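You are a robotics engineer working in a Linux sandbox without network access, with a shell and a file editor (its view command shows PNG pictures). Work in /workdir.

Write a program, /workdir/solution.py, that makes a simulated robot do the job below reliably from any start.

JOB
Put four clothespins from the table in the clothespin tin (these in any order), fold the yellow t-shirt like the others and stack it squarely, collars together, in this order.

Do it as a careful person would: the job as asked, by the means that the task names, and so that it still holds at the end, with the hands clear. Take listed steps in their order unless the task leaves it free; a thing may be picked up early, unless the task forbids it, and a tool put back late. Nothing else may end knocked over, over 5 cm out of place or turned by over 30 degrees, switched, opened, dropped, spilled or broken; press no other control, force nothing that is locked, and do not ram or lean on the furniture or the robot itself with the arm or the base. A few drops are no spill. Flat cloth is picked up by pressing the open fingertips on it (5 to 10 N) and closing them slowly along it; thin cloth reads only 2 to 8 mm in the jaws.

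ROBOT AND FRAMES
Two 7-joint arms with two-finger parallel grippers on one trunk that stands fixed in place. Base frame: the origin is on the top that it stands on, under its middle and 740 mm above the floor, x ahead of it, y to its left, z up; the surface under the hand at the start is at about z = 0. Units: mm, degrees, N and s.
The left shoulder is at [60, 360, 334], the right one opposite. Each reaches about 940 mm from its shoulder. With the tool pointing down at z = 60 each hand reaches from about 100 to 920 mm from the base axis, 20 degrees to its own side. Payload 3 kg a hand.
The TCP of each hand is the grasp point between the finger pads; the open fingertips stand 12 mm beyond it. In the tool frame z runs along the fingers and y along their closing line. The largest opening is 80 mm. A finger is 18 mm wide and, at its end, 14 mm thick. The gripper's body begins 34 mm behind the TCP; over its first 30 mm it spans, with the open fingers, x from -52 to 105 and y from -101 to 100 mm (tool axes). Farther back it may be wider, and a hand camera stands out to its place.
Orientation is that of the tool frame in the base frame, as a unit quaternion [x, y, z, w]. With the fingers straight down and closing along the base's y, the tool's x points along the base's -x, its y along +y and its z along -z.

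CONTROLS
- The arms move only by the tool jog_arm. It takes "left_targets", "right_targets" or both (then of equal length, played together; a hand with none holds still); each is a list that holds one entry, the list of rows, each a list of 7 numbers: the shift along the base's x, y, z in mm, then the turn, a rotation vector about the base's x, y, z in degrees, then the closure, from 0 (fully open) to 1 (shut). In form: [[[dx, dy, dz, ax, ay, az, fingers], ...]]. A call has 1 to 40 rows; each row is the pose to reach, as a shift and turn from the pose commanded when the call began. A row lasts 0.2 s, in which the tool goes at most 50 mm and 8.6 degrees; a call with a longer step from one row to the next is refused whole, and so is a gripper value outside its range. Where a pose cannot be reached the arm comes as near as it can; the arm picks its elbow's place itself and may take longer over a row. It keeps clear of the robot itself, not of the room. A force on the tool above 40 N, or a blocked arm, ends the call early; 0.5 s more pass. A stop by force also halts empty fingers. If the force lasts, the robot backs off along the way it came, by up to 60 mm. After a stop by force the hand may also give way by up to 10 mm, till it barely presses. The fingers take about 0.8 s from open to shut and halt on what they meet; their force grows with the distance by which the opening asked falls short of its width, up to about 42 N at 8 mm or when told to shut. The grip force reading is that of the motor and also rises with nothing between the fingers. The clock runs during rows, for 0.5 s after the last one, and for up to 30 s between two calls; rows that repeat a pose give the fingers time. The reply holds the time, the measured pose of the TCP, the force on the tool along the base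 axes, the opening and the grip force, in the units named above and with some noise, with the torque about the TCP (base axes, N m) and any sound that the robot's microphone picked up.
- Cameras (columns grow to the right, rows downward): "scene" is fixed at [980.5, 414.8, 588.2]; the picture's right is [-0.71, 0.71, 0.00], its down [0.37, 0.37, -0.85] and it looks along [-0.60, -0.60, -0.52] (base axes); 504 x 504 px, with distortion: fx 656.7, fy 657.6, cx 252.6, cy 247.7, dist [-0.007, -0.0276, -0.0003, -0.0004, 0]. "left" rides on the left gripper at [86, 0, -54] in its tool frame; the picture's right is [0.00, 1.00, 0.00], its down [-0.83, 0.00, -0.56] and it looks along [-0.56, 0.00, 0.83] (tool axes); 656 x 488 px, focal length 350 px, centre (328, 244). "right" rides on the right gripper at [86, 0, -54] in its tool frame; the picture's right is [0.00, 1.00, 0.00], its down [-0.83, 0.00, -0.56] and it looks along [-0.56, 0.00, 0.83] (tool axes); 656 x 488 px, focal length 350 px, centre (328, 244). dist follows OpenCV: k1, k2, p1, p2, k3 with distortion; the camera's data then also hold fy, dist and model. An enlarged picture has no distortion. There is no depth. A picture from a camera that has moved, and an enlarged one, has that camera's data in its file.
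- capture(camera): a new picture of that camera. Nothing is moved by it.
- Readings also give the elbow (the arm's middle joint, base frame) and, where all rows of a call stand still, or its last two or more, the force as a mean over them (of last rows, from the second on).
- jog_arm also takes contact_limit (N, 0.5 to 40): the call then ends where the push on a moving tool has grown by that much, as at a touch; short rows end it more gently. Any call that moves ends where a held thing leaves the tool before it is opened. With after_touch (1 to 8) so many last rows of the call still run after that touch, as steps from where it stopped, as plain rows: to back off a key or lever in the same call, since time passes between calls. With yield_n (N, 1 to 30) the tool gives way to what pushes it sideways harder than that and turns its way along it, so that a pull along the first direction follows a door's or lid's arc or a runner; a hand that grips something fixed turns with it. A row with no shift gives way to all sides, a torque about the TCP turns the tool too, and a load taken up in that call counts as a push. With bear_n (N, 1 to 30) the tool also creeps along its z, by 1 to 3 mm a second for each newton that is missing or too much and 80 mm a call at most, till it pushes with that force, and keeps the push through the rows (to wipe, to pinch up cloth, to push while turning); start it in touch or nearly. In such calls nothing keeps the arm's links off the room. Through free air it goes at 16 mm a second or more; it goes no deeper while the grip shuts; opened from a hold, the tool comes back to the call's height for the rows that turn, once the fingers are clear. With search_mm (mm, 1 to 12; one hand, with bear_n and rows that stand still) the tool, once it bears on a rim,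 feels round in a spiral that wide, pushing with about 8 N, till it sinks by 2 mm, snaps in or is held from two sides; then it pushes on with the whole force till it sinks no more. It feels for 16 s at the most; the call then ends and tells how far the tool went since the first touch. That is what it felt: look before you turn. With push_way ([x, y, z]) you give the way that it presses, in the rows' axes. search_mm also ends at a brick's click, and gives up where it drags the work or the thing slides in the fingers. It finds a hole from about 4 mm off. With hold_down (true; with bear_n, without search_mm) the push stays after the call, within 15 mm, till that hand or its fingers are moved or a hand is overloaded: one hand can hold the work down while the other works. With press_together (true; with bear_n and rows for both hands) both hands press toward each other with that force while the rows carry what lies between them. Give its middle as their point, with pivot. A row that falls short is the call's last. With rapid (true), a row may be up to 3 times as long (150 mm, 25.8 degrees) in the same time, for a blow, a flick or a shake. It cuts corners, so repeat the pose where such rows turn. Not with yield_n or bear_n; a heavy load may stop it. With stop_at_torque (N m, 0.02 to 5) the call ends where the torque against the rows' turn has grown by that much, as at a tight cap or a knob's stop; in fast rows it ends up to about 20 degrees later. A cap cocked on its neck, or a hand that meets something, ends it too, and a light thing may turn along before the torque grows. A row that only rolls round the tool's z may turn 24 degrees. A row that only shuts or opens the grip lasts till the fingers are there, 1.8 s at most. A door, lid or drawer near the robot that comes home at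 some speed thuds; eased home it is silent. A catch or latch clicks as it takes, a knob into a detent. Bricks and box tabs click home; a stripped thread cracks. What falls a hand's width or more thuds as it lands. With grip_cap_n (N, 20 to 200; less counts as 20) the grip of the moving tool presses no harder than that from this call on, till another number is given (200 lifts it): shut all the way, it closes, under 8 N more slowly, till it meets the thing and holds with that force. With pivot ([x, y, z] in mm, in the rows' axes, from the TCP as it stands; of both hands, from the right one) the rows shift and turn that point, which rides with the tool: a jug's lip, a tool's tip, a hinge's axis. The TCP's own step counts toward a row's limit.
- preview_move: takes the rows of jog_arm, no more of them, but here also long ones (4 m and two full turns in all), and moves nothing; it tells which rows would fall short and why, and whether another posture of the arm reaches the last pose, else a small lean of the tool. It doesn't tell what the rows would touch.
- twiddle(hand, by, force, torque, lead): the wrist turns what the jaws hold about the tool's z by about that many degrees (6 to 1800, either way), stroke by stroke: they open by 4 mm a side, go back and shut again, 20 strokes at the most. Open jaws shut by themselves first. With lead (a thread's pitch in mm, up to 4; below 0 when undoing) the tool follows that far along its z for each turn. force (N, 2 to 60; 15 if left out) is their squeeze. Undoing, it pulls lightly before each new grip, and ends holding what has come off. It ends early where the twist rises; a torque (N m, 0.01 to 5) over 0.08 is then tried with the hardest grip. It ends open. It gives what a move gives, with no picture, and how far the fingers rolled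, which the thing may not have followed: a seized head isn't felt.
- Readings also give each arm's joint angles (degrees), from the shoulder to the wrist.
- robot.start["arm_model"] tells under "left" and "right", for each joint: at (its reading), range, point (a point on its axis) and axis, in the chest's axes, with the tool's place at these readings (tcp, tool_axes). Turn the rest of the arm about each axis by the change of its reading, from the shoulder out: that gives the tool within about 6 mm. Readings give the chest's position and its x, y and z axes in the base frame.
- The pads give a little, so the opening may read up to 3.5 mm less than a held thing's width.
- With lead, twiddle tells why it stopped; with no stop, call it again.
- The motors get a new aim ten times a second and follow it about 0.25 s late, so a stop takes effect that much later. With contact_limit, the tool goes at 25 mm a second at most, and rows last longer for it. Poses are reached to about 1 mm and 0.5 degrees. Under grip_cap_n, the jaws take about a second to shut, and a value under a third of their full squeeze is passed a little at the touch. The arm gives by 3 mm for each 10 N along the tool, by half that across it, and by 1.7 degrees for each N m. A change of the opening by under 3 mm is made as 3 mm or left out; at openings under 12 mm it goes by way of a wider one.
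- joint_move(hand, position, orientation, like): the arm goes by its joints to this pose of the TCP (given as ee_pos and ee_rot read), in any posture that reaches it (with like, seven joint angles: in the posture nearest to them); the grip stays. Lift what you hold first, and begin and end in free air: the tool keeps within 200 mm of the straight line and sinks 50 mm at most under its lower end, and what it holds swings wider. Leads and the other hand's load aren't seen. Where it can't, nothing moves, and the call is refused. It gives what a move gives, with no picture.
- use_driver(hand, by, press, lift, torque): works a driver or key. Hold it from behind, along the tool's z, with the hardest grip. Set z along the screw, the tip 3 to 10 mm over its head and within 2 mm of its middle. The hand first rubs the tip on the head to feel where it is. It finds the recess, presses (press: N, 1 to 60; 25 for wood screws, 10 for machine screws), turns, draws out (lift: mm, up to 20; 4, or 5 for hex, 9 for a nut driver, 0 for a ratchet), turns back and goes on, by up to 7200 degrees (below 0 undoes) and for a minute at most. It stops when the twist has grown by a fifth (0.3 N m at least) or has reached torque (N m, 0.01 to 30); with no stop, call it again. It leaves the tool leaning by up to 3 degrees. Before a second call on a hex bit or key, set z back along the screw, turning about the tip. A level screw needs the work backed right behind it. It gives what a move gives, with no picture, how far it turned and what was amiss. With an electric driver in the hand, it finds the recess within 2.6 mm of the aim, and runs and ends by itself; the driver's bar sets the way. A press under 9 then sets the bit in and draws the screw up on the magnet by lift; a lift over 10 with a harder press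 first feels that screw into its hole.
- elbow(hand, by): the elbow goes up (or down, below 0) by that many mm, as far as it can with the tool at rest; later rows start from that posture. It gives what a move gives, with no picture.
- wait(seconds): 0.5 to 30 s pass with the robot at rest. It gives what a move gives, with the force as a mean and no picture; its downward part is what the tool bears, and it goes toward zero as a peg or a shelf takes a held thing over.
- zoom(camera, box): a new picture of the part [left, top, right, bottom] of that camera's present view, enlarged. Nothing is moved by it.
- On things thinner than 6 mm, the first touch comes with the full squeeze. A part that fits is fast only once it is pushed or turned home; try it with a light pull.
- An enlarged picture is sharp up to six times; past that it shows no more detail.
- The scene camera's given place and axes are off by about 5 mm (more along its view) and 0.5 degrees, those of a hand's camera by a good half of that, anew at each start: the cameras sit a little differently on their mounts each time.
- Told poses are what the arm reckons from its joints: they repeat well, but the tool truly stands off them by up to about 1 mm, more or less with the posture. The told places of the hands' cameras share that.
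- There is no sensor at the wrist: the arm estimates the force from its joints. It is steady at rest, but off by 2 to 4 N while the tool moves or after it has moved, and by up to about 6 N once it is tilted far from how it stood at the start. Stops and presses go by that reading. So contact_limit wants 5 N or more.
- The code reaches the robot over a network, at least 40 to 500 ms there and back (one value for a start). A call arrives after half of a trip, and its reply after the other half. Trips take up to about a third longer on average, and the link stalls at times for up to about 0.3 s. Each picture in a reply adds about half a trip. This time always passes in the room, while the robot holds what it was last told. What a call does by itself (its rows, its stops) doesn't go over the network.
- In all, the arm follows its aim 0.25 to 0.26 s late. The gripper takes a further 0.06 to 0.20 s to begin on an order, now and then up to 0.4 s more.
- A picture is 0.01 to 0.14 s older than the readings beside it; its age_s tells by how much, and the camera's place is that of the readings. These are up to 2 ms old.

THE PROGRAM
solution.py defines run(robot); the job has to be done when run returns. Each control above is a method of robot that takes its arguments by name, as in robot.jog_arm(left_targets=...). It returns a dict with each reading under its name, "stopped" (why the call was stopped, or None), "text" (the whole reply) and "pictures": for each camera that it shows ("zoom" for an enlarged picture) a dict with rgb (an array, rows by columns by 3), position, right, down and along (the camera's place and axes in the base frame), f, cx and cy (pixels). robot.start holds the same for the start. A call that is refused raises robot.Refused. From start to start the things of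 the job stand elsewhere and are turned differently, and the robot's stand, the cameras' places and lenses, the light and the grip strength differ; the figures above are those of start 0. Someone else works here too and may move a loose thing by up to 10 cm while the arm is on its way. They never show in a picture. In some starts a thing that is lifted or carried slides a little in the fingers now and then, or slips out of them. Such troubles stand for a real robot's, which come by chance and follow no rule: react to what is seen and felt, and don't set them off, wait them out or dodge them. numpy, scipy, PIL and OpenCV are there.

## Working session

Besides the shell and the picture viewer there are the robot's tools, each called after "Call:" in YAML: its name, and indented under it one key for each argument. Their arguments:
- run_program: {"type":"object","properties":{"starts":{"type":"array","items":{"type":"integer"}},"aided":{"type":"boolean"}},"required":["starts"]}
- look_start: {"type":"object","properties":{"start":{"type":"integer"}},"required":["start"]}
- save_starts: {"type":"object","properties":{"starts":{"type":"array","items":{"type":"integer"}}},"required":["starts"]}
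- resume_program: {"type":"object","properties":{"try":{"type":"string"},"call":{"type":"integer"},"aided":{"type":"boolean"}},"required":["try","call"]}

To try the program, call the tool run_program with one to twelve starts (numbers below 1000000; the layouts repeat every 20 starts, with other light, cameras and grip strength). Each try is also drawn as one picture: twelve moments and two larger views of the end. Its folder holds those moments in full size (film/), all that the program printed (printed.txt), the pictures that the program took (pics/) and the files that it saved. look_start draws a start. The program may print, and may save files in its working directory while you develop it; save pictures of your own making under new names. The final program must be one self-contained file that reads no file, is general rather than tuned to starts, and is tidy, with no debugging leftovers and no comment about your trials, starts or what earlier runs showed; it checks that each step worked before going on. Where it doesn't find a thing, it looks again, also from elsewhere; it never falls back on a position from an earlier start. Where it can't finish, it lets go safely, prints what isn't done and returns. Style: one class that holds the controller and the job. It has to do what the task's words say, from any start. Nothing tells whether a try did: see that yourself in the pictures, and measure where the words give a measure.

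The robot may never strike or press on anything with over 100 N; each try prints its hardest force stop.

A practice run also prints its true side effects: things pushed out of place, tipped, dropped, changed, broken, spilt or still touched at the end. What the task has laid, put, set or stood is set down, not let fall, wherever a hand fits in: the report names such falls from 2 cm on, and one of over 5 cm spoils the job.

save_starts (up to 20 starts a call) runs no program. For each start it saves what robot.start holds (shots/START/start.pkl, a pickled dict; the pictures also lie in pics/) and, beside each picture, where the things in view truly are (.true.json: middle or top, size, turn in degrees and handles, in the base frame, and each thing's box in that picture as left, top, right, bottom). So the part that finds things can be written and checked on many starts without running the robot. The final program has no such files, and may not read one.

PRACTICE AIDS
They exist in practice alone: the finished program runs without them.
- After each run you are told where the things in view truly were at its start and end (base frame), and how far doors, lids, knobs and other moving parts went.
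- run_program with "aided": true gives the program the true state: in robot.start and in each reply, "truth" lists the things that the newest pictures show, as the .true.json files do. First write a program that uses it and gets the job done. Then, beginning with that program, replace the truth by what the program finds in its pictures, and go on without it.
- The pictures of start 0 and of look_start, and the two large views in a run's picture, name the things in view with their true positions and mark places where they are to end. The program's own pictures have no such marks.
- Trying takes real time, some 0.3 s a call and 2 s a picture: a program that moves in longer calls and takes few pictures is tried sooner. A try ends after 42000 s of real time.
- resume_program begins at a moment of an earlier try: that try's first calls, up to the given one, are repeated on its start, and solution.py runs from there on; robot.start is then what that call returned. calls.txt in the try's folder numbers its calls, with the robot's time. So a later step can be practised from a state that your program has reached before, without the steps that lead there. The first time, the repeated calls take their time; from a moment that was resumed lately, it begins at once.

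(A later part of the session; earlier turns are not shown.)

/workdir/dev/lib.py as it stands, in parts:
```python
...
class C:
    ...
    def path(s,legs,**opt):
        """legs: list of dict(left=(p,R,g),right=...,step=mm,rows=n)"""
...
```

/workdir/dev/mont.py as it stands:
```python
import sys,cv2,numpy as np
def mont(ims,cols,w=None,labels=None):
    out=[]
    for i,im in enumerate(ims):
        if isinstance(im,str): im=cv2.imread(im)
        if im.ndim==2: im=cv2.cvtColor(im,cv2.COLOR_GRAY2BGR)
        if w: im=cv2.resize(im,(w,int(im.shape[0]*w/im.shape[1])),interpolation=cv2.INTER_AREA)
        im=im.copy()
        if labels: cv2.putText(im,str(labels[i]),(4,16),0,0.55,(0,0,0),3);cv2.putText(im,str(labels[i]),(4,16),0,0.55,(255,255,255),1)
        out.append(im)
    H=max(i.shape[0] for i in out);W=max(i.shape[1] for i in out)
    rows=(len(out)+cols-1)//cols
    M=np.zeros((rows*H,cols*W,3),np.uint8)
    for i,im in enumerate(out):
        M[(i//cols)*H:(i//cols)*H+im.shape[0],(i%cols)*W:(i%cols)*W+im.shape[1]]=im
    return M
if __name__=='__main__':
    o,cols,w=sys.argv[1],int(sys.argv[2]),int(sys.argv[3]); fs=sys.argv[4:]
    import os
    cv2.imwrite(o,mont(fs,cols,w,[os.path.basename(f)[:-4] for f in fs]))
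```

View /workdir/runs/011_start3/film.png

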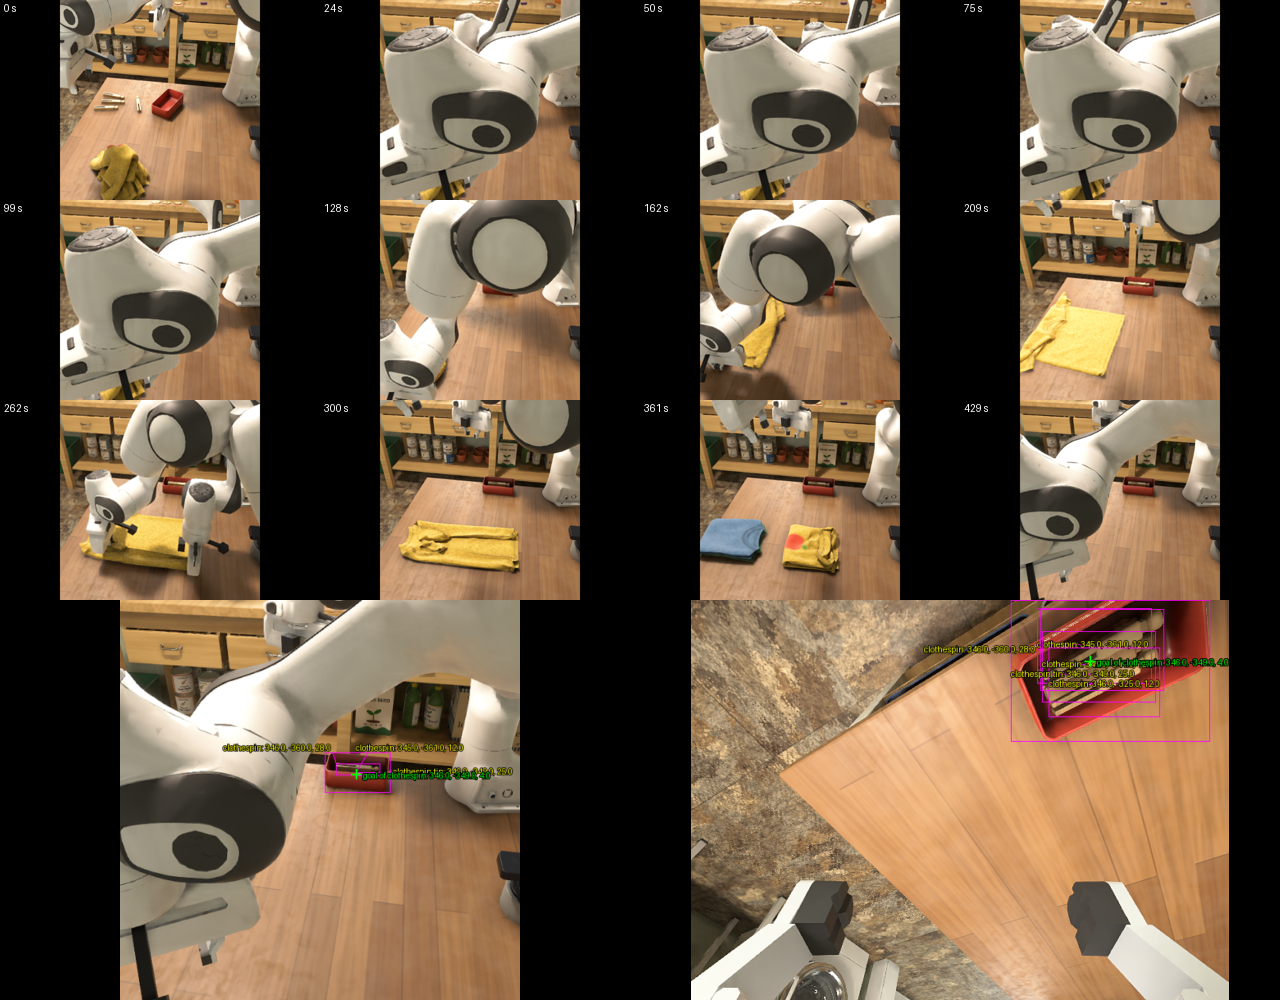

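```bash
cd /workdir/runs/011_start3/pics; rm -f /tmp/a.png; python3 - <<'E'
import cv2,numpy as np,sys
sys.path.insert(0,'/workdir/dev')
from mont import mont
def cr(f,x0,y0,x1,y1): return cv2.resize(cv2.imread(f)[y0:y1,x0:x1],None,fx=2,fy=2,interpolation=cv2.INTER_CUBIC)
L=[('141_left.png',160,0,470,310),('154_left.png',160,0,470,310),('166_left.png',190,0,410,220),('191_left.png',190,70,440,320),('207_left.png',200,50,450,300),('155_scene.png',20,230,340,440),('167_scene.png',180,270,380,450),('192_scene.png',0,240,220,440),('158_left.png',0,0,656,488),('161_left.png',0,0,656,488),('182_left.png',0,0,656,488),('185_left.png',0,0,656,488)]
cv2.imwrite('/tmp/a.png',mont([cr(*l) for l in L],4,480,[l[0] for l in L]))
E
```

```text
(no output)
```

View /tmp/a.png

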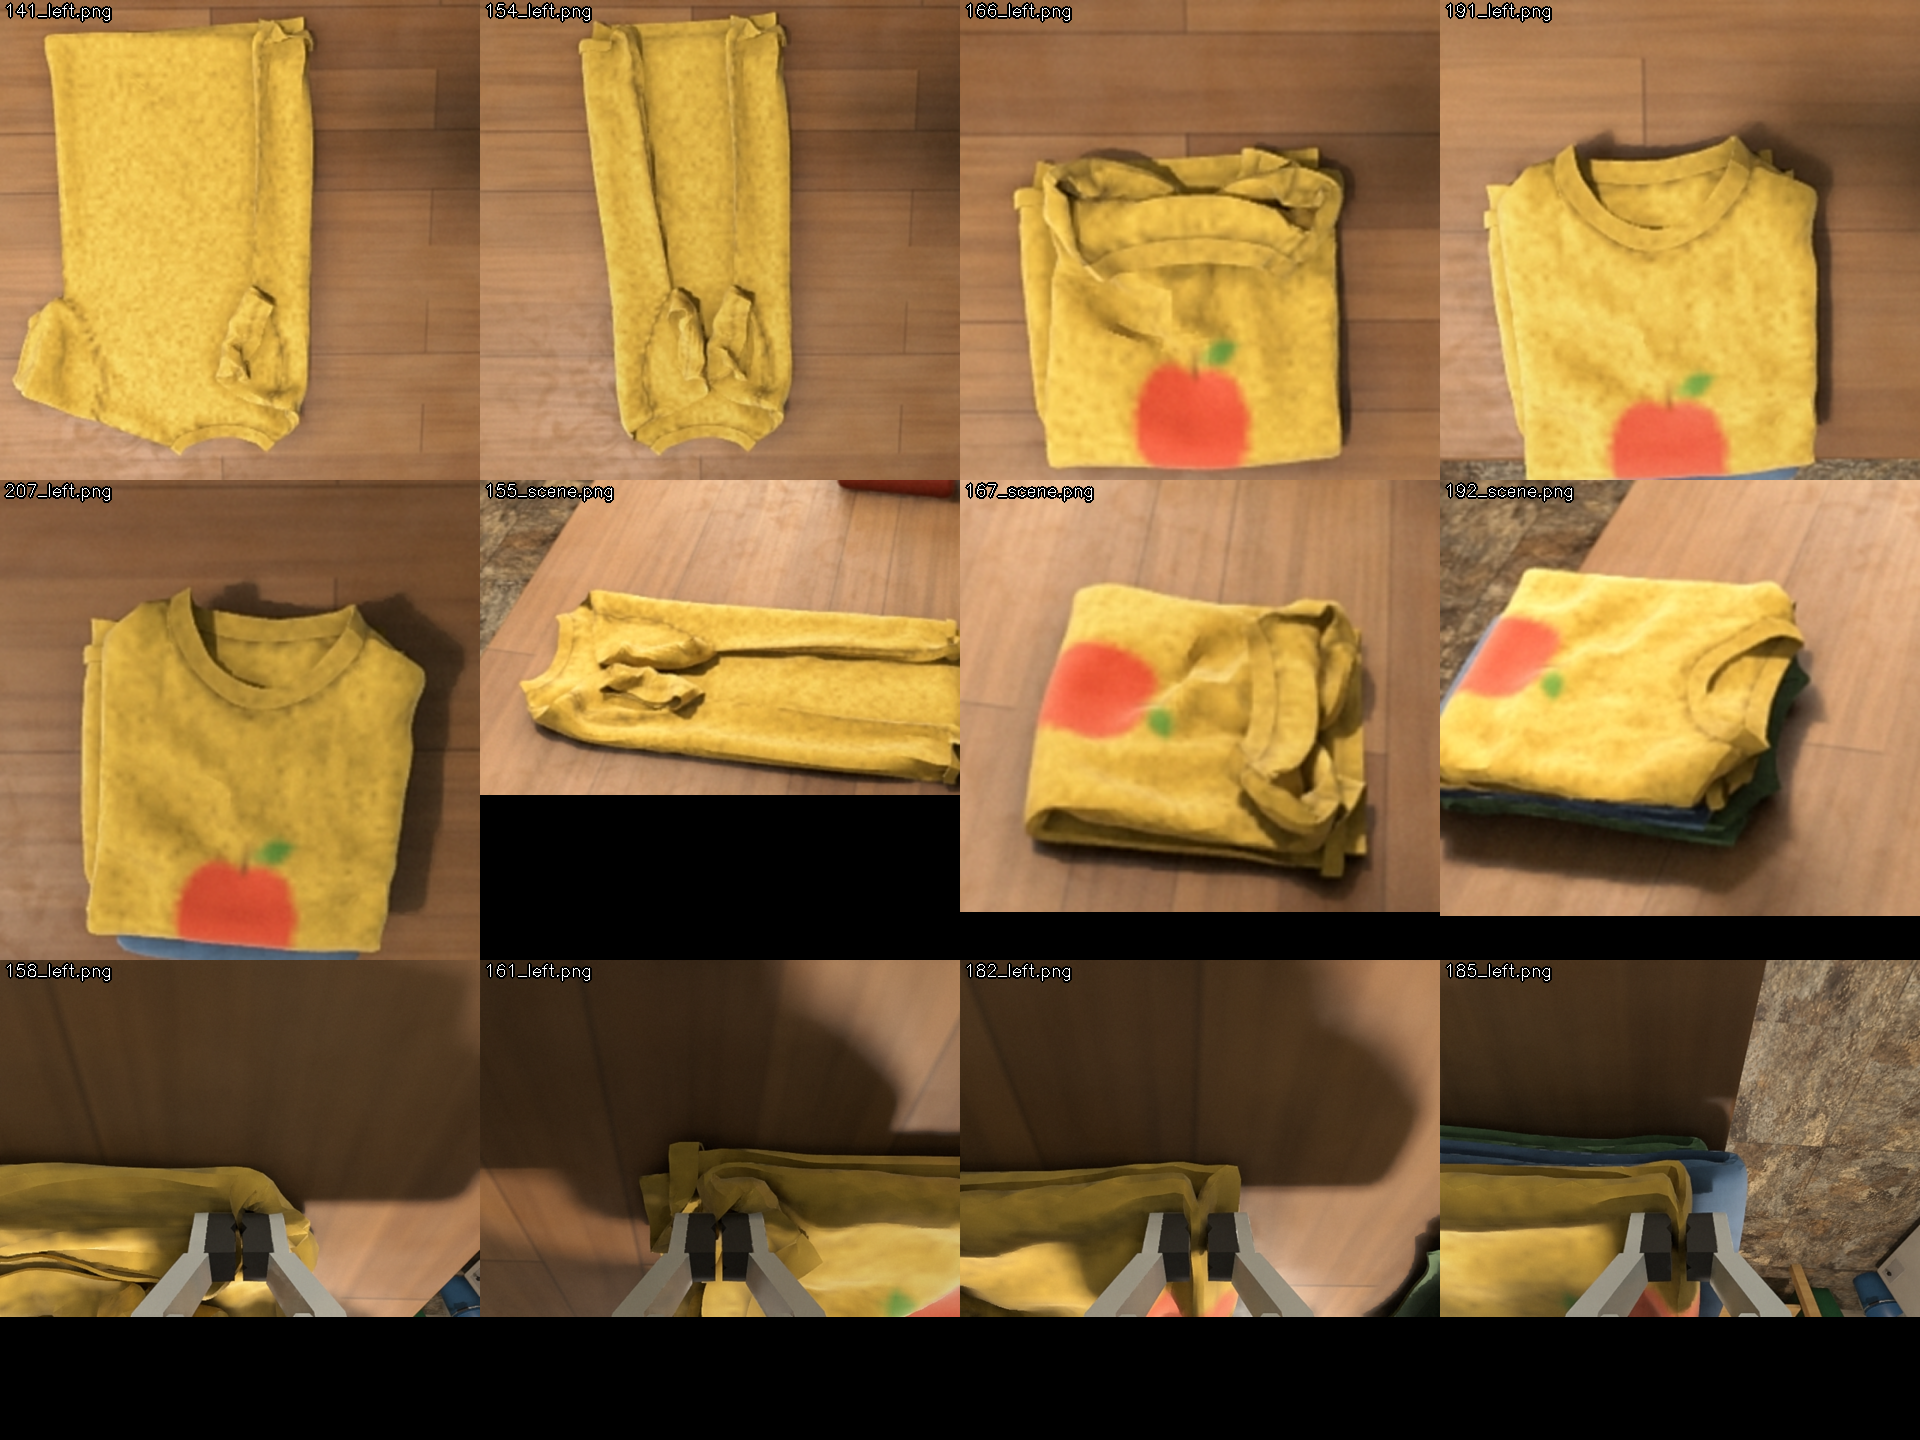

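```bash
cd /workdir/runs; for r in 010_start3 011_start3; do ls -l --time-style=full-iso $r | awk '{print $6,$7,$9}'; ls -l --time-style=full-iso $r/pics/*.png | awk '{print $7,$9}' | sed -n '1p;$p'; grep -o 'real[0-9]*' $r/printed.txt | tr -d a-z | paste -sd+ | bc; done; sed -n 92,135p 011_start3/calls.txt | tr '\n' ';'
```

```text
  
1970-01-01 00:00:00.000000000 calls.txt
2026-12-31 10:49:11.448275145 film
1970-01-01 00:00:00.000000000 film.png
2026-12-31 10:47:37.843549720 pics
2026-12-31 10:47:37.860279348 printed.txt
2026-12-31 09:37:49.368210291 solution.py
00:00:00.000000000 010_start3/pics/147_left.png
00:00:00.000000000 010_start3/pics/188_right.png
  
1970-01-01 00:00:00.000000000 calls.txt
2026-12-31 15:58:03.807442878 film
1970-01-01 00:00:00.000000000 film.png
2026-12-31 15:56:42.837645384 pics
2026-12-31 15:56:49.942930911 printed.txt
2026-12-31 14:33:05.797928493 solution.py
00:00:00.000000000 011_start3/pics/128_left.png
00:00:00.000000000 011_start3/pics/207_left.png
92 234.2 s jog_arm;93 236.5 s jog_arm;94 240.1 s jog_arm;95 243.0 s jog_arm;96 245.2 s joint_move;97 248.1 s jog_arm;98 248.5 s capture;99 249.2 s capture;100 256.1 s jog_arm;101 258.2 s jog_arm;102 258.6 s capture;103 259.2 s capture;104 261.9 s jog_arm;105 262.4 s capture;106 263.0 s capture;107 265.1 s jog_arm;108 268.6 s jog_arm;109 272.1 s jog_arm;110 272.5 s capture;111 273.1 s capture;112 279.6 s jog_arm;113 281.7 s jog_arm;114 282.2 s capture;115 282.8 s capture;116 286.1 s jog_arm;117 286.5 s capture;118 287.1 s capture;119 289.3 s jog_arm;120 293.1 s jog_arm;121 294.9 s joint_move;122 298.4 s jog_arm;123 298.8 s capture;124 299.6 s capture;125 305.5 s jog_arm;126 308.1 s jog_arm;127 308.6 s capture;128 309.2 s capture;129 313.6 s jog_arm;130 314.0 s capture;131 314.6 s capture;132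 322.4 s jog_arm;133 326.0 s jog_arm;134 329.5 s jog_arm;135 329.9 s capture;bash: bc: command not found
bash: bc: command not found
```

```bash
cd /workdir; wc -l dev/*.py; nproc; uptime
```

```text
    24 dev/act.py
    26 dev/arm.py
   275 dev/cloth.py
     7 dev/exp0.py
   102 dev/exp1.py
   137 dev/exp2.py
    23 dev/exp3.py
    13 dev/exp4.py
    13 dev/exp5.py
    21 dev/exp6.py
    12 dev/exp7.py
    51 dev/exp8.py
   148 dev/fake.py
   132 dev/jit.py
   860 dev/job.py
   527 dev/job_v1.py
    95 dev/lib.py
    20 dev/mont.py
     5 dev/realpics.py
    18 dev/runfake.py
    32 dev/tail.py
  2541 total
2
 17:22:36 up 15:20,  0 users,  load average: 0.00, 0.00, 0.00
```

```bash
cd /workdir; sed -n 1,420p dev/job.py
```

```text
"""Put the clothespins in their tin, then fold the yellow t-shirt and stack it on the pile.

Lengths are in mm and angles in degrees, in the base frame.  A hand's yaw is the heading from
its camera to its fingers; the fingers close across that heading.
"""
import cv2
import numpy as np
from scipy.interpolate import CubicHermiteSpline
from scipy.spatial.transform import Rotation

SIDE = {'left': 1, 'right': -1}
OTHER = {'left': 'right', 'right': 'left'}
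SHOULDER = np.array([60.0, 360.0, 333.0])
CAMERA = np.array([86.0, 0.0, -54.0])
FINGER_ROW = 330                        # below this row a hand camera shows the fingers
TIP = 12                                # height of the TCP when the fingertips touch the table
TABLE = (130, 724, -404, 780)           # the part of the table top to work on: x and y limits
PIN = (106, 16)
TIN = (150, 85)
TIN_HEIGHT = 50
TIN_PARK = np.array([365.0, -347.0])    # where the tin waits while the shirt needs the table
PILE = (229, 189)
PILE_HEIGHT = 42
REST_JOINTS = (0, -17, 0, 143, 0, 52, -60)
# Half of the flat shirt's outline, as (way from the hem, way from the middle line).
SHIRT = np.array([(0, 159), (250, 157), (233, 192), (313, 244), (387, 138), (427, 54), (410, 0)])


class Housework:
    """The controller of both arms and the job they do."""

    def __init__(self, robot):
        self.robot = robot
        self.now = robot.start
        self.aim = {hand: dict(self.present(hand), opening=80.0) for hand in SIDE}
        self.camera_shift = {hand: self.finger_offset(robot.start['pictures'][hand])
                             for hand in SIDE}
        self.tin = None
        self.pile = None
        self.stacked = False

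    # ------------------------------------------------------------------ geometry

    @staticmethod
    def way(heading):
        """The unit vector in the table's plane with this heading."""
        return np.array([np.cos(np.radians(heading)), np.sin(np.radians(heading))])

    @staticmethod
    def heading(vector):
        return np.degrees(np.arctan2(vector[1], vector[0]))

    @staticmethod
    def nearest(angle, to, period=180):
        """The angle, give or take whole periods, that lies nearest to another."""
        return to + (angle - to + period / 2) % period - period / 2

    @staticmethod
    def upright(yaw, pitch=0):
        """Fingers down; a positive pitch swings them toward the camera's side."""
        return Rotation.from_euler('ZY', [yaw, pitch + 180], degrees=True)

    def orientation(self, hand, at, yaw, pitch):
        """The tool's orientation; with no pitch given it leans as little as its reach needs."""
        if pitch is not None:
            return self.upright(yaw, pitch)
        out = np.array(at[:2]) - SHOULDER[:2] * (1, SIDE[hand])
        leans = np.radians(sorted(range(-50, 70), key=abs))
        wrist_out = np.linalg.norm(out) - 207 * np.sin(leans) - 88 * np.cos(leans)
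        wrist_up = at[2] + 207 * np.cos(leans) - 88 * np.sin(leans) - SHOULDER[2]
        span = np.hypot(wrist_out, wrist_up)
        lean = leans[np.argmax((wrist_out > 170) & (span > 215) & (span < 675))]
        axis = np.array([out[1], -out[0], 0]) / np.linalg.norm(out)
        return Rotation.from_rotvec(axis * lean) * self.upright(yaw)

    # ------------------------------------------------------------------ moving

    def place(self, hand):
        return np.array(self.now[hand + '_ee_pos'], float)

    def turn(self, hand):
        return Rotation.from_quat(self.now[hand + '_ee_rot'])

    def width(self, hand):
        return self.now[hand + '_grip_width']

    def present(self, hand):
        """The aim that keeps a hand where it is."""
        facing = self.heading(self.turn(hand).apply([0, 1, 0])) - 90
        return dict(at=self.place(hand), yaw=self.nearest(facing, -60 * SIDE[hand], 360), pitch=None)

    def jog(self, rows, **options):
        """Play rows for one hand or both; tells whether the call ran to its end."""
        targets = {hand + '_targets': [np.asarray(r, float).tolist()] for hand, r in rows.items()}
        self.now = self.robot.jog_arm(**targets, **options)
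        return not self.now['stopped']

    def plan(self, legs, step):
        """The poses and openings, row by row, that lead each hand through the legs."""
        hands = [hand for hand in SIDE if any(hand in leg for leg in legs)]
        track = {hand: [(self.place(hand), self.turn(hand), self.aim[hand]['opening'])]
                 for hand in hands}
        for leg in legs:
            spans, count = {}, 1
            for hand in hands:
                aim = self.aim[hand]
                at, turn, opening = track[hand][-1]
                swing = np.radians([0, 0, leg.get(hand, {}).get('yaw', aim['yaw']) - aim['yaw']])
                aim.update(leg.get(hand, {}))
                shift = tilt = np.zeros(3)
                if {'at', 'yaw', 'pitch'} & set(leg.get(hand, ())):
                    goal = self.orientation(hand, aim['at'], aim['yaw'], aim['pitch'])
                    shift = aim['at'] - at
                    tilt = (goal * (Rotation.from_rotvec(swing) * turn).inv()).as_rotvec()
                spans[hand] = shift, swing, tilt, aim['opening'] - opening
                spin = np.degrees(np.linalg.norm(swing + tilt))
                count = max(count, int(max(np.linalg.norm(shift) / step, spin / 8.1)) + 1)
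            for hand, (shift, swing, tilt, widen) in spans.items():
                at, turn, opening = track[hand][-1]
                track[hand] += [(at + shift * t,
                                 Rotation.from_rotvec(tilt * t) * Rotation.from_rotvec(swing * t) * turn,
                                 opening + widen * t) for t in np.arange(1, count + 1) / count]
        return track

    def move(self, *legs, step=46, **options):
        """Go through legs, each {hand: changes to its aim}; tells whether no touch ended it.

        Only a move with a contact limit may be stopped.  Any other stop, and falling short
        of the goal, is an error.
        """
        track = self.plan(legs, step)
        while len(next(iter(track.values()))) > 1:
            rows = {hand: np.array([[*(at - start), *(turn * facing.inv()).as_rotvec(degrees=True),
                                     np.clip(1 - opening / 80, 0, 1)] for at, turn, opening in rest[:40]])
                    for hand, ((start, facing, _), *rest) in track.items()}
            count = min(np.cumprod(np.linalg.norm(r[:, 3:6], axis=1) < 170).sum() for r in rows.values())
            track = {hand: poses[count:] for hand, poses in track.items()}
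            ended = self.jog({hand: r[:count] for hand, r in rows.items()}, **options)
            if not ended or any(np.linalg.norm(self.place(hand) - poses[0][0]) > 20
                                for hand, poses in track.items()):
                for hand in track:
                    self.aim[hand].update(self.present(hand), pitch=self.aim[hand]['pitch'])
                if not ended and 'contact_limit' in options:
                    return False
                raise RuntimeError('a move fell short: %s' % self.now['stopped'])
        return True

    def above(self, hand, height, **changes):
        """An aim straight over the hand's present one."""
        return dict(at=(*self.aim[hand]['at'][:2], height), **changes)

    def camera_at(self, at, pitch=30):
        """An aim that puts the hand's camera at a place; at pitch 30 it looks straight down."""
        return dict(at=at - self.upright(0, pitch).apply(CAMERA), yaw=0, pitch=pitch)

    @staticmethod
    def aside(hand, yaw=60):
        """An aim out of the other hand's way and out of its view."""
        return dict(at=(480, 380 * SIDE[hand], 270), yaw=-yaw * SIDE[hand], pitch=None)

    def withdraw(self, *hands):
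        """Take hands out to their own sides, and set right an elbow that has swung over."""
        hands = [hand for hand in hands if np.linalg.norm(self.place(hand) - self.aside(hand)['at']) > 5]
        if hands:
            self.move({hand: self.aside(hand) for hand in hands})
        for hand in hands:
            if abs(self.now[hand + '_joint angles'][2]) > 25:
                self.now = self.robot.joint_move(hand=hand, position=self.now[hand + '_ee_pos'],
                                                 orientation=self.now[hand + '_ee_rot'],
                                                 like=list(REST_JOINTS))

    def let_go(self):
        """Set down whatever the hands hold and take them clear."""
        for hand in SIDE:
            self.aim[hand].update(self.present(hand))
        holding = [hand for hand in SIDE if self.aim[hand]['opening'] == 0]
        if holding:
            shift = min(0, 620 - max(self.place(hand)[0] for hand in holding))
            self.move({hand: dict(at=self.place(hand) + (shift, 0, 0)) for hand in holding},
                      {hand: dict(at=np.minimum(self.place(hand) + (shift, 0, 0), (1e3, 1e3, 90)))
                       for hand in holding})
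            self.move({hand: self.above(hand, TIP + 10) for hand in holding}, contact_limit=12)
            self.move({hand: self.above(hand, self.place(hand)[2] + 4) for hand in holding},
                      {hand: dict(opening=24) for hand in holding})
        self.move({hand: self.above(hand, max(self.place(hand)[2], 130)) for hand in SIDE})
        self.withdraw(*SIDE)

    # ------------------------------------------------------------------ seeing

    @staticmethod
    def finger_offset(picture):
        """How far the camera sits off the fingers' middle, from their mirror line."""
        grey = np.log(cv2.GaussianBlur(picture['rgb'], (0, 0), 1.2).mean(2) + 10)
        edges = np.clip(cv2.Sobel(grey, -1, 1, 0)[345:430], -0.5, 0.5)
        shifts = np.arange(-40, 41)
        likeness = [-(edges * np.roll(edges[:, ::-1], shift, 1)).sum() for shift in shifts]
        return (shifts[np.argmax(likeness)] - 1) / 2 * 105 / picture['f']

    def look(self, hand):
        picture = dict(self.robot.capture(camera=hand)['pictures'][hand])
        picture['position'] = picture['position'] - picture['right'] * self.camera_shift[hand]
        return picture

    @staticmethod
    def from_above(picture, height, area=TABLE, cell=2):
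        """The picture on a level plane: log colours, which cells it shows, and their places."""
        grid = np.stack(np.meshgrid(np.arange(area[0], area[1], cell),
                                    np.arange(area[2], area[3], cell), indexing='ij'), -1)
        rays = np.dstack([grid, np.full(grid.shape[:2], height)]) - picture['position']
        depth = np.maximum(rays @ picture['along'], 1)
        column = (picture['cx'] + picture['f'] * (rays @ picture['right']) / depth).astype('f4')
        row = (picture['cy'] + picture['f'] * (rays @ picture['down']) / depth).astype('f4')
        seen = (column > 1) & (column < picture['rgb'].shape[1] - 2) & (row > 1) & (row < FINGER_ROW)
        rgb = cv2.remap(cv2.GaussianBlur(picture['rgb'], (0, 0), 0.7), column, row, cv2.INTER_LINEAR)
        seen &= (grid[..., 0] < TABLE[1] + 12 + height) & (grid[..., 1] > TABLE[2] - 8)
        return np.log(rgb.astype('f4') + 6), seen, grid.astype(float)

    @staticmethod
    def tints(colours, seen):
        """How much redder and how much less blue than the table's wood each cell is."""
        red, warm = colours[..., 0] - colours[..., 1], colours[..., 1] - colours[..., 2]
        wood = seen & (red > 0.08) & (red < 0.55) & (warm - red < 0.25)
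        if not wood.any():
            return red - 0.25, warm - 0.3
        return red - np.median(red[wood]), warm - np.median(warm[wood])

    def yellow(self, colours, seen):
        """Which cells are yellow; where the light is glaring, a pale yellow counts."""
        red, warm = self.tints(colours, seen)
        green = np.exp(colours[..., 1])
        return ((warm - red > np.where(green > 250, 0.1, 0.22)) & ((warm > 0.12) | (green > 215))
                & (red > -0.45) & (green > 24) & seen)

    def find_boxes(self, field, grid, size, rim, headings):
        """Rate each cell as the middle of a rectangle that is set inside its rim and clear outside."""
        cell = grid[1, 0, 0] - grid[0, 0, 0]
        reach = int((np.hypot(*size) / 2 + rim + 6) / cell)
        offsets = np.dstack(np.mgrid[-reach:reach + 1, -reach:reach + 1]) * cell
        scores = []
        for heading in headings:
            outside = np.maximum(abs(offsets @ self.way(heading)) - size[0] / 2,
                                 abs(offsets @ self.way(heading + 90)) - size[1] / 2)
            inner, outer = (np.clip((rim / 2 - abs(outside - middle)) / cell + 0.5, 0, 1)
                            for middle in (-rim / 2, rim / 2 + 1))
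            kernel = (inner / inner.sum() - outer / outer.sum()).astype('f4')
            scores.append(cv2.filter2D(field.astype('f4'), -1, kernel,
                                       borderType=cv2.BORDER_CONSTANT))
        return np.max(scores, 0), np.asarray(headings)[np.argmax(scores, 0)]

    def find_box(self, field, grid, size, rim, least):
        """The middle and heading of the best such rectangle, or None if it rates too low."""
        headings = np.arange(0, 180, 4.0)
        for _ in range(2):
            score, heading = self.find_boxes(field, grid, size, rim, headings)
            best = np.unravel_index(score.argmax(), score.shape)
            headings = heading[best] + np.arange(-3, 4.0)
        return (grid[best], heading[best]) if score[best] > least else None

    def within(self, grid, box, size, margin):
        """Which places lie in a rectangle, given by its middle and heading, or near it."""
        offsets = grid - box[0]
        return ((abs(offsets @ self.way(box[1])) < size[0] / 2 + margin)
                & (abs(offsets @ self.way(box[1] + 90)) < size[1] / 2 + margin))

    @staticmethod
    def around(middle, reach):
        return middle[0] - reach, middle[0] + reach, middle[1] - reach, middle[1] + reach

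    def find_tin(self, picture, area=(200, 730, -420, 200), cell=2):
        """The tin stands where both its foot and its rim would show red in the picture."""
        red = []
        for height in (2, TIN_HEIGHT):
            colours, seen, grid = self.from_above(picture, height, area, cell)
            mask = np.uint8((self.tints(colours, seen)[0] > 0.25) & seen)
            for outline in cv2.findContours(mask, cv2.RETR_EXTERNAL, cv2.CHAIN_APPROX_SIMPLE)[0]:
                cv2.fillConvexPoly(mask, cv2.convexHull(outline), 1)
            red.append(np.where(seen, mask, np.nan))
        tin = self.find_box(np.nan_to_num(np.fmin(*red), nan=0.5), grid, TIN, 6, 0.42)
        return tin and (tin[0], self.nearest(tin[1], self.tin[1] if self.tin else 90))

    def find_pins(self, picture, area=TABLE, cell=2, headings=np.arange(0, 180, 4.0)):
        """The middle and heading of each clothespin that lies on the table outside the tin."""
        colours, seen, grid = self.from_above(picture, PIN[1] * 0.7, area, cell)
        levels = np.uint8(colours * 45)
        levels[~seen] = np.median(levels[seen], 0)
        wood = (cv2.medianBlur(levels, 80 // cell + 1) + 0.5) / 45
        lift = colours - wood
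        light = lift[..., 1] + lift[..., 2]
        headroom = np.clip(0.6 * (np.log(261) - wood[..., 1:]).sum(2), 0.12, 0.5)
        pale = np.clip(np.minimum(light, 3 * (light - 2 * lift[..., 0])) / headroom, 0, 1) * seen
        score, heading = self.find_boxes(pale, grid, PIN, 8, headings)
        score[self.within(grid, self.tin, TIN, 5)] = 0
        score[cv2.erode(np.uint8(seen), np.ones((30 // cell,) * 2)) == 0] = 0
        heap = cv2.erode(np.uint8(self.yellow(colours, seen)), np.ones((40 // cell,) * 2))
        score[cv2.dilate(heap, np.ones((60 // cell,) * 2)) > 0] = 0
        pins = []
        while score.max() > 0.5:
            best = np.unravel_index(score.argmax(), score.shape)
            pins.append((grid[best], heading[best]))
            score[self.within(grid, pins[-1], (160, 0), 14)] = 0
        return pins

    @staticmethod
    def largest_patch(mask):
        """The largest connected part of a mask, with its holes filled."""
        mask = cv2.morphologyEx(np.uint8(mask), cv2.MORPH_CLOSE, np.ones((3, 3)))
        mask = cv2.morphologyEx(mask, cv2.MORPH_OPEN, np.ones((3, 3)))
        outlines = cv2.findContours(mask, cv2.RETR_EXTERNAL, cv2.CHAIN_APPROX_NONE)[0]
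        mask[:] = 0
        if outlines:
            cv2.drawContours(mask, [max(outlines, key=cv2.contourArea)], 0, 1, cv2.FILLED)
        return mask > 0

    def find_shirt(self, picture, height=5):
        """The places that the yellow shirt covers, and whether its red print shows."""
        colours, seen, grid = self.from_above(picture, height, (130, 780, -420, 780))
        ink = (self.tints(colours, seen)[0] > 0.25) & seen & ~self.within(grid, self.tin, TIN, 45)
        mask = self.largest_patch(self.yellow(colours, seen) | ink)
        if mask.sum() < 1500:
            raise RuntimeError('the yellow shirt is not in view')
        return grid[mask], (mask & ink).sum() > 80

    def local(self, places, frame):
        """Places as (along, across) in a frame that is given by its origin and heading."""
        return (places - frame[0]) @ np.array([self.way(frame[1]), self.way(frame[1] + 90)]).T

    def world(self, frame, along, across):
        return frame[0] + along * self.way(frame[1]) + across * self.way(frame[1] + 90)

    def rectangle(self, places, toward):
        """The tightest rectangle round places, headed within 45 degrees of a heading; its size."""
        middle, _, angle = cv2.minAreaRect(np.float32(places))
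        frame = np.array(middle), self.nearest(angle, toward, 90)
        return frame, np.ptp(self.local(places, frame), axis=0)

    def find_pile(self, picture):
        """The blue shirt's middle and the heading of its collar, where its outline is notched."""
        colours, seen, grid = self.from_above(picture, PILE_HEIGHT - 8, (200, 780, -200, 780))
        blue = grid[self.largest_patch((colours[..., 2] - colours[..., 0] > 0.15) & seen)]
        if len(blue) * 4 < 0.7 * PILE[0] * PILE[1]:
            return None
        frame, size = self.rectangle(blue, 0)
        frame = frame[0], frame[1] + 90 * (size[1] > size[0])
        along = self.local(blue, frame)[:, 0]
        collar_ahead = (along > along.max() - 16).sum() < (along < along.min() + 16).sum()
        return frame[0], self.nearest(frame[1] + 180 * (not collar_ahead), 180, 360)

    def find_hem(self, cloth):
        """Match the hem, the sides and the start of the sleeves to the cloth's outline.

        Gives the hem's middle with the heading to the collar, and a rating that is near 1
        where all of them show.
        """
        cell, reach = 5, 78
        corner = cloth.mean(0) - cell * 70
        mask = np.zeros((140, 140), 'u1')
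        mask[tuple(np.clip(np.rint((cloth - corner) / cell).astype(int), 0, 139).T)] = 1
        depth = sum(cv2.distanceTransform(side, cv2.DIST_L2, 3) for side in (mask, 1 - mask))
        on_rim = np.exp(-(depth * cell / 14) ** 2)
        offsets = np.dstack(np.mgrid[-reach:reach + 1, -reach:reach + 1]) * cell

        def mean(field, weights):
            return cv2.filter2D(np.float32(field), -1, np.float32(weights / weights.sum()),
                                borderType=cv2.BORDER_CONSTANT)

        def rate(heading):
            along, across = np.moveaxis(self.local(offsets, (0, heading)), -1, 0)
            out = np.maximum(-along, abs(across) - SHIRT[1, 1])
            sleeves = (abs(out - 35) < 25) & (abs(along - 290) < 58)
            score = (mean(on_rim, (abs(out) < 3) * np.clip(1 - along / 240, 0, 1))
                     + mean(mask, (out < -15) & (along < 240)) - 1
                     - np.sqrt(abs(mean(mask, (abs(out - 42) < 28) & (along < 190))))
                     + sum(np.minimum(mean(mask, sleeves & (across * side > 0)), 0.12)
                           for side in (1, -1)))
            return score.max(), heading, corner + cell * np.array(divmod(score.argmax(), 140))

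        rough = max(map(rate, range(0, 360, 6)))[1]
        score, heading, middle = max(map(rate, rough + np.arange(-3, 4)))
        return (middle, self.nearest(heading, 0, 360)), score

    @staticmethod
    def edge(flat, at):
        """How far places reach in their first coordinate, near a value of their second."""
        return flat[abs(flat[:, 1] - at) < 6, 0].max(initial=-999)

    def flaws(self, cloth, frame):
        """By how much the spread shirt's length, sides and shoulders miss the flat outline."""
        flat = self.local(cloth, frame)
        top = [self.edge(flat, across) - np.interp(abs(across), *SHIRT[:2:-1].T[::-1])
               for across in range(-120, 121, 10)]
        sides = [self.edge(flat[:, ::-1] * (side, 1), along) - SHIRT[1, 1]
                 for along in range(30, 171, 20) for side in (1, -1)]
        return -np.median(top), np.abs(sides).max(), np.abs(top - np.median(top)).max()

    # ------------------------------------------------------------------ clothespins

    def survey_pins(self):
        """Look down with the right hand, from elsewhere if need be; finds the tin and the pins."""
        for view in ((510, -150, 500), (450, -220, 570), (520, -20, 570)):
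            self.move({'right': self.camera_at(view, 24), 'left': self.aside('left')})
            picture = self.look('right')
            tin = self.find_tin(picture)
            if tin:
                self.tin = tin
                return self.find_pins(picture)
        raise RuntimeError('the tin is not in view')

    def room_beside(self, pin, others):
        """The distance from a pin's middle to the nearest other pin."""
        along = np.linspace(-0.5, 0.5, 12)[:, None] * PIN[0]
        return min([np.linalg.norm(middle + along * self.way(heading) - pin[0], axis=1).min()
                    for middle, heading in others] + [100])

    def lower(self, hand, height):
        """Go down gently to a height; tells whether nothing was in the way."""
        for _ in range(2):
            self.move({hand: self.above(hand, height)}, contact_limit=12)
            if self.place(hand)[2] < height + 4:
                return True
            self.move({hand: self.above(hand, self.place(hand)[2] + 4)})
```

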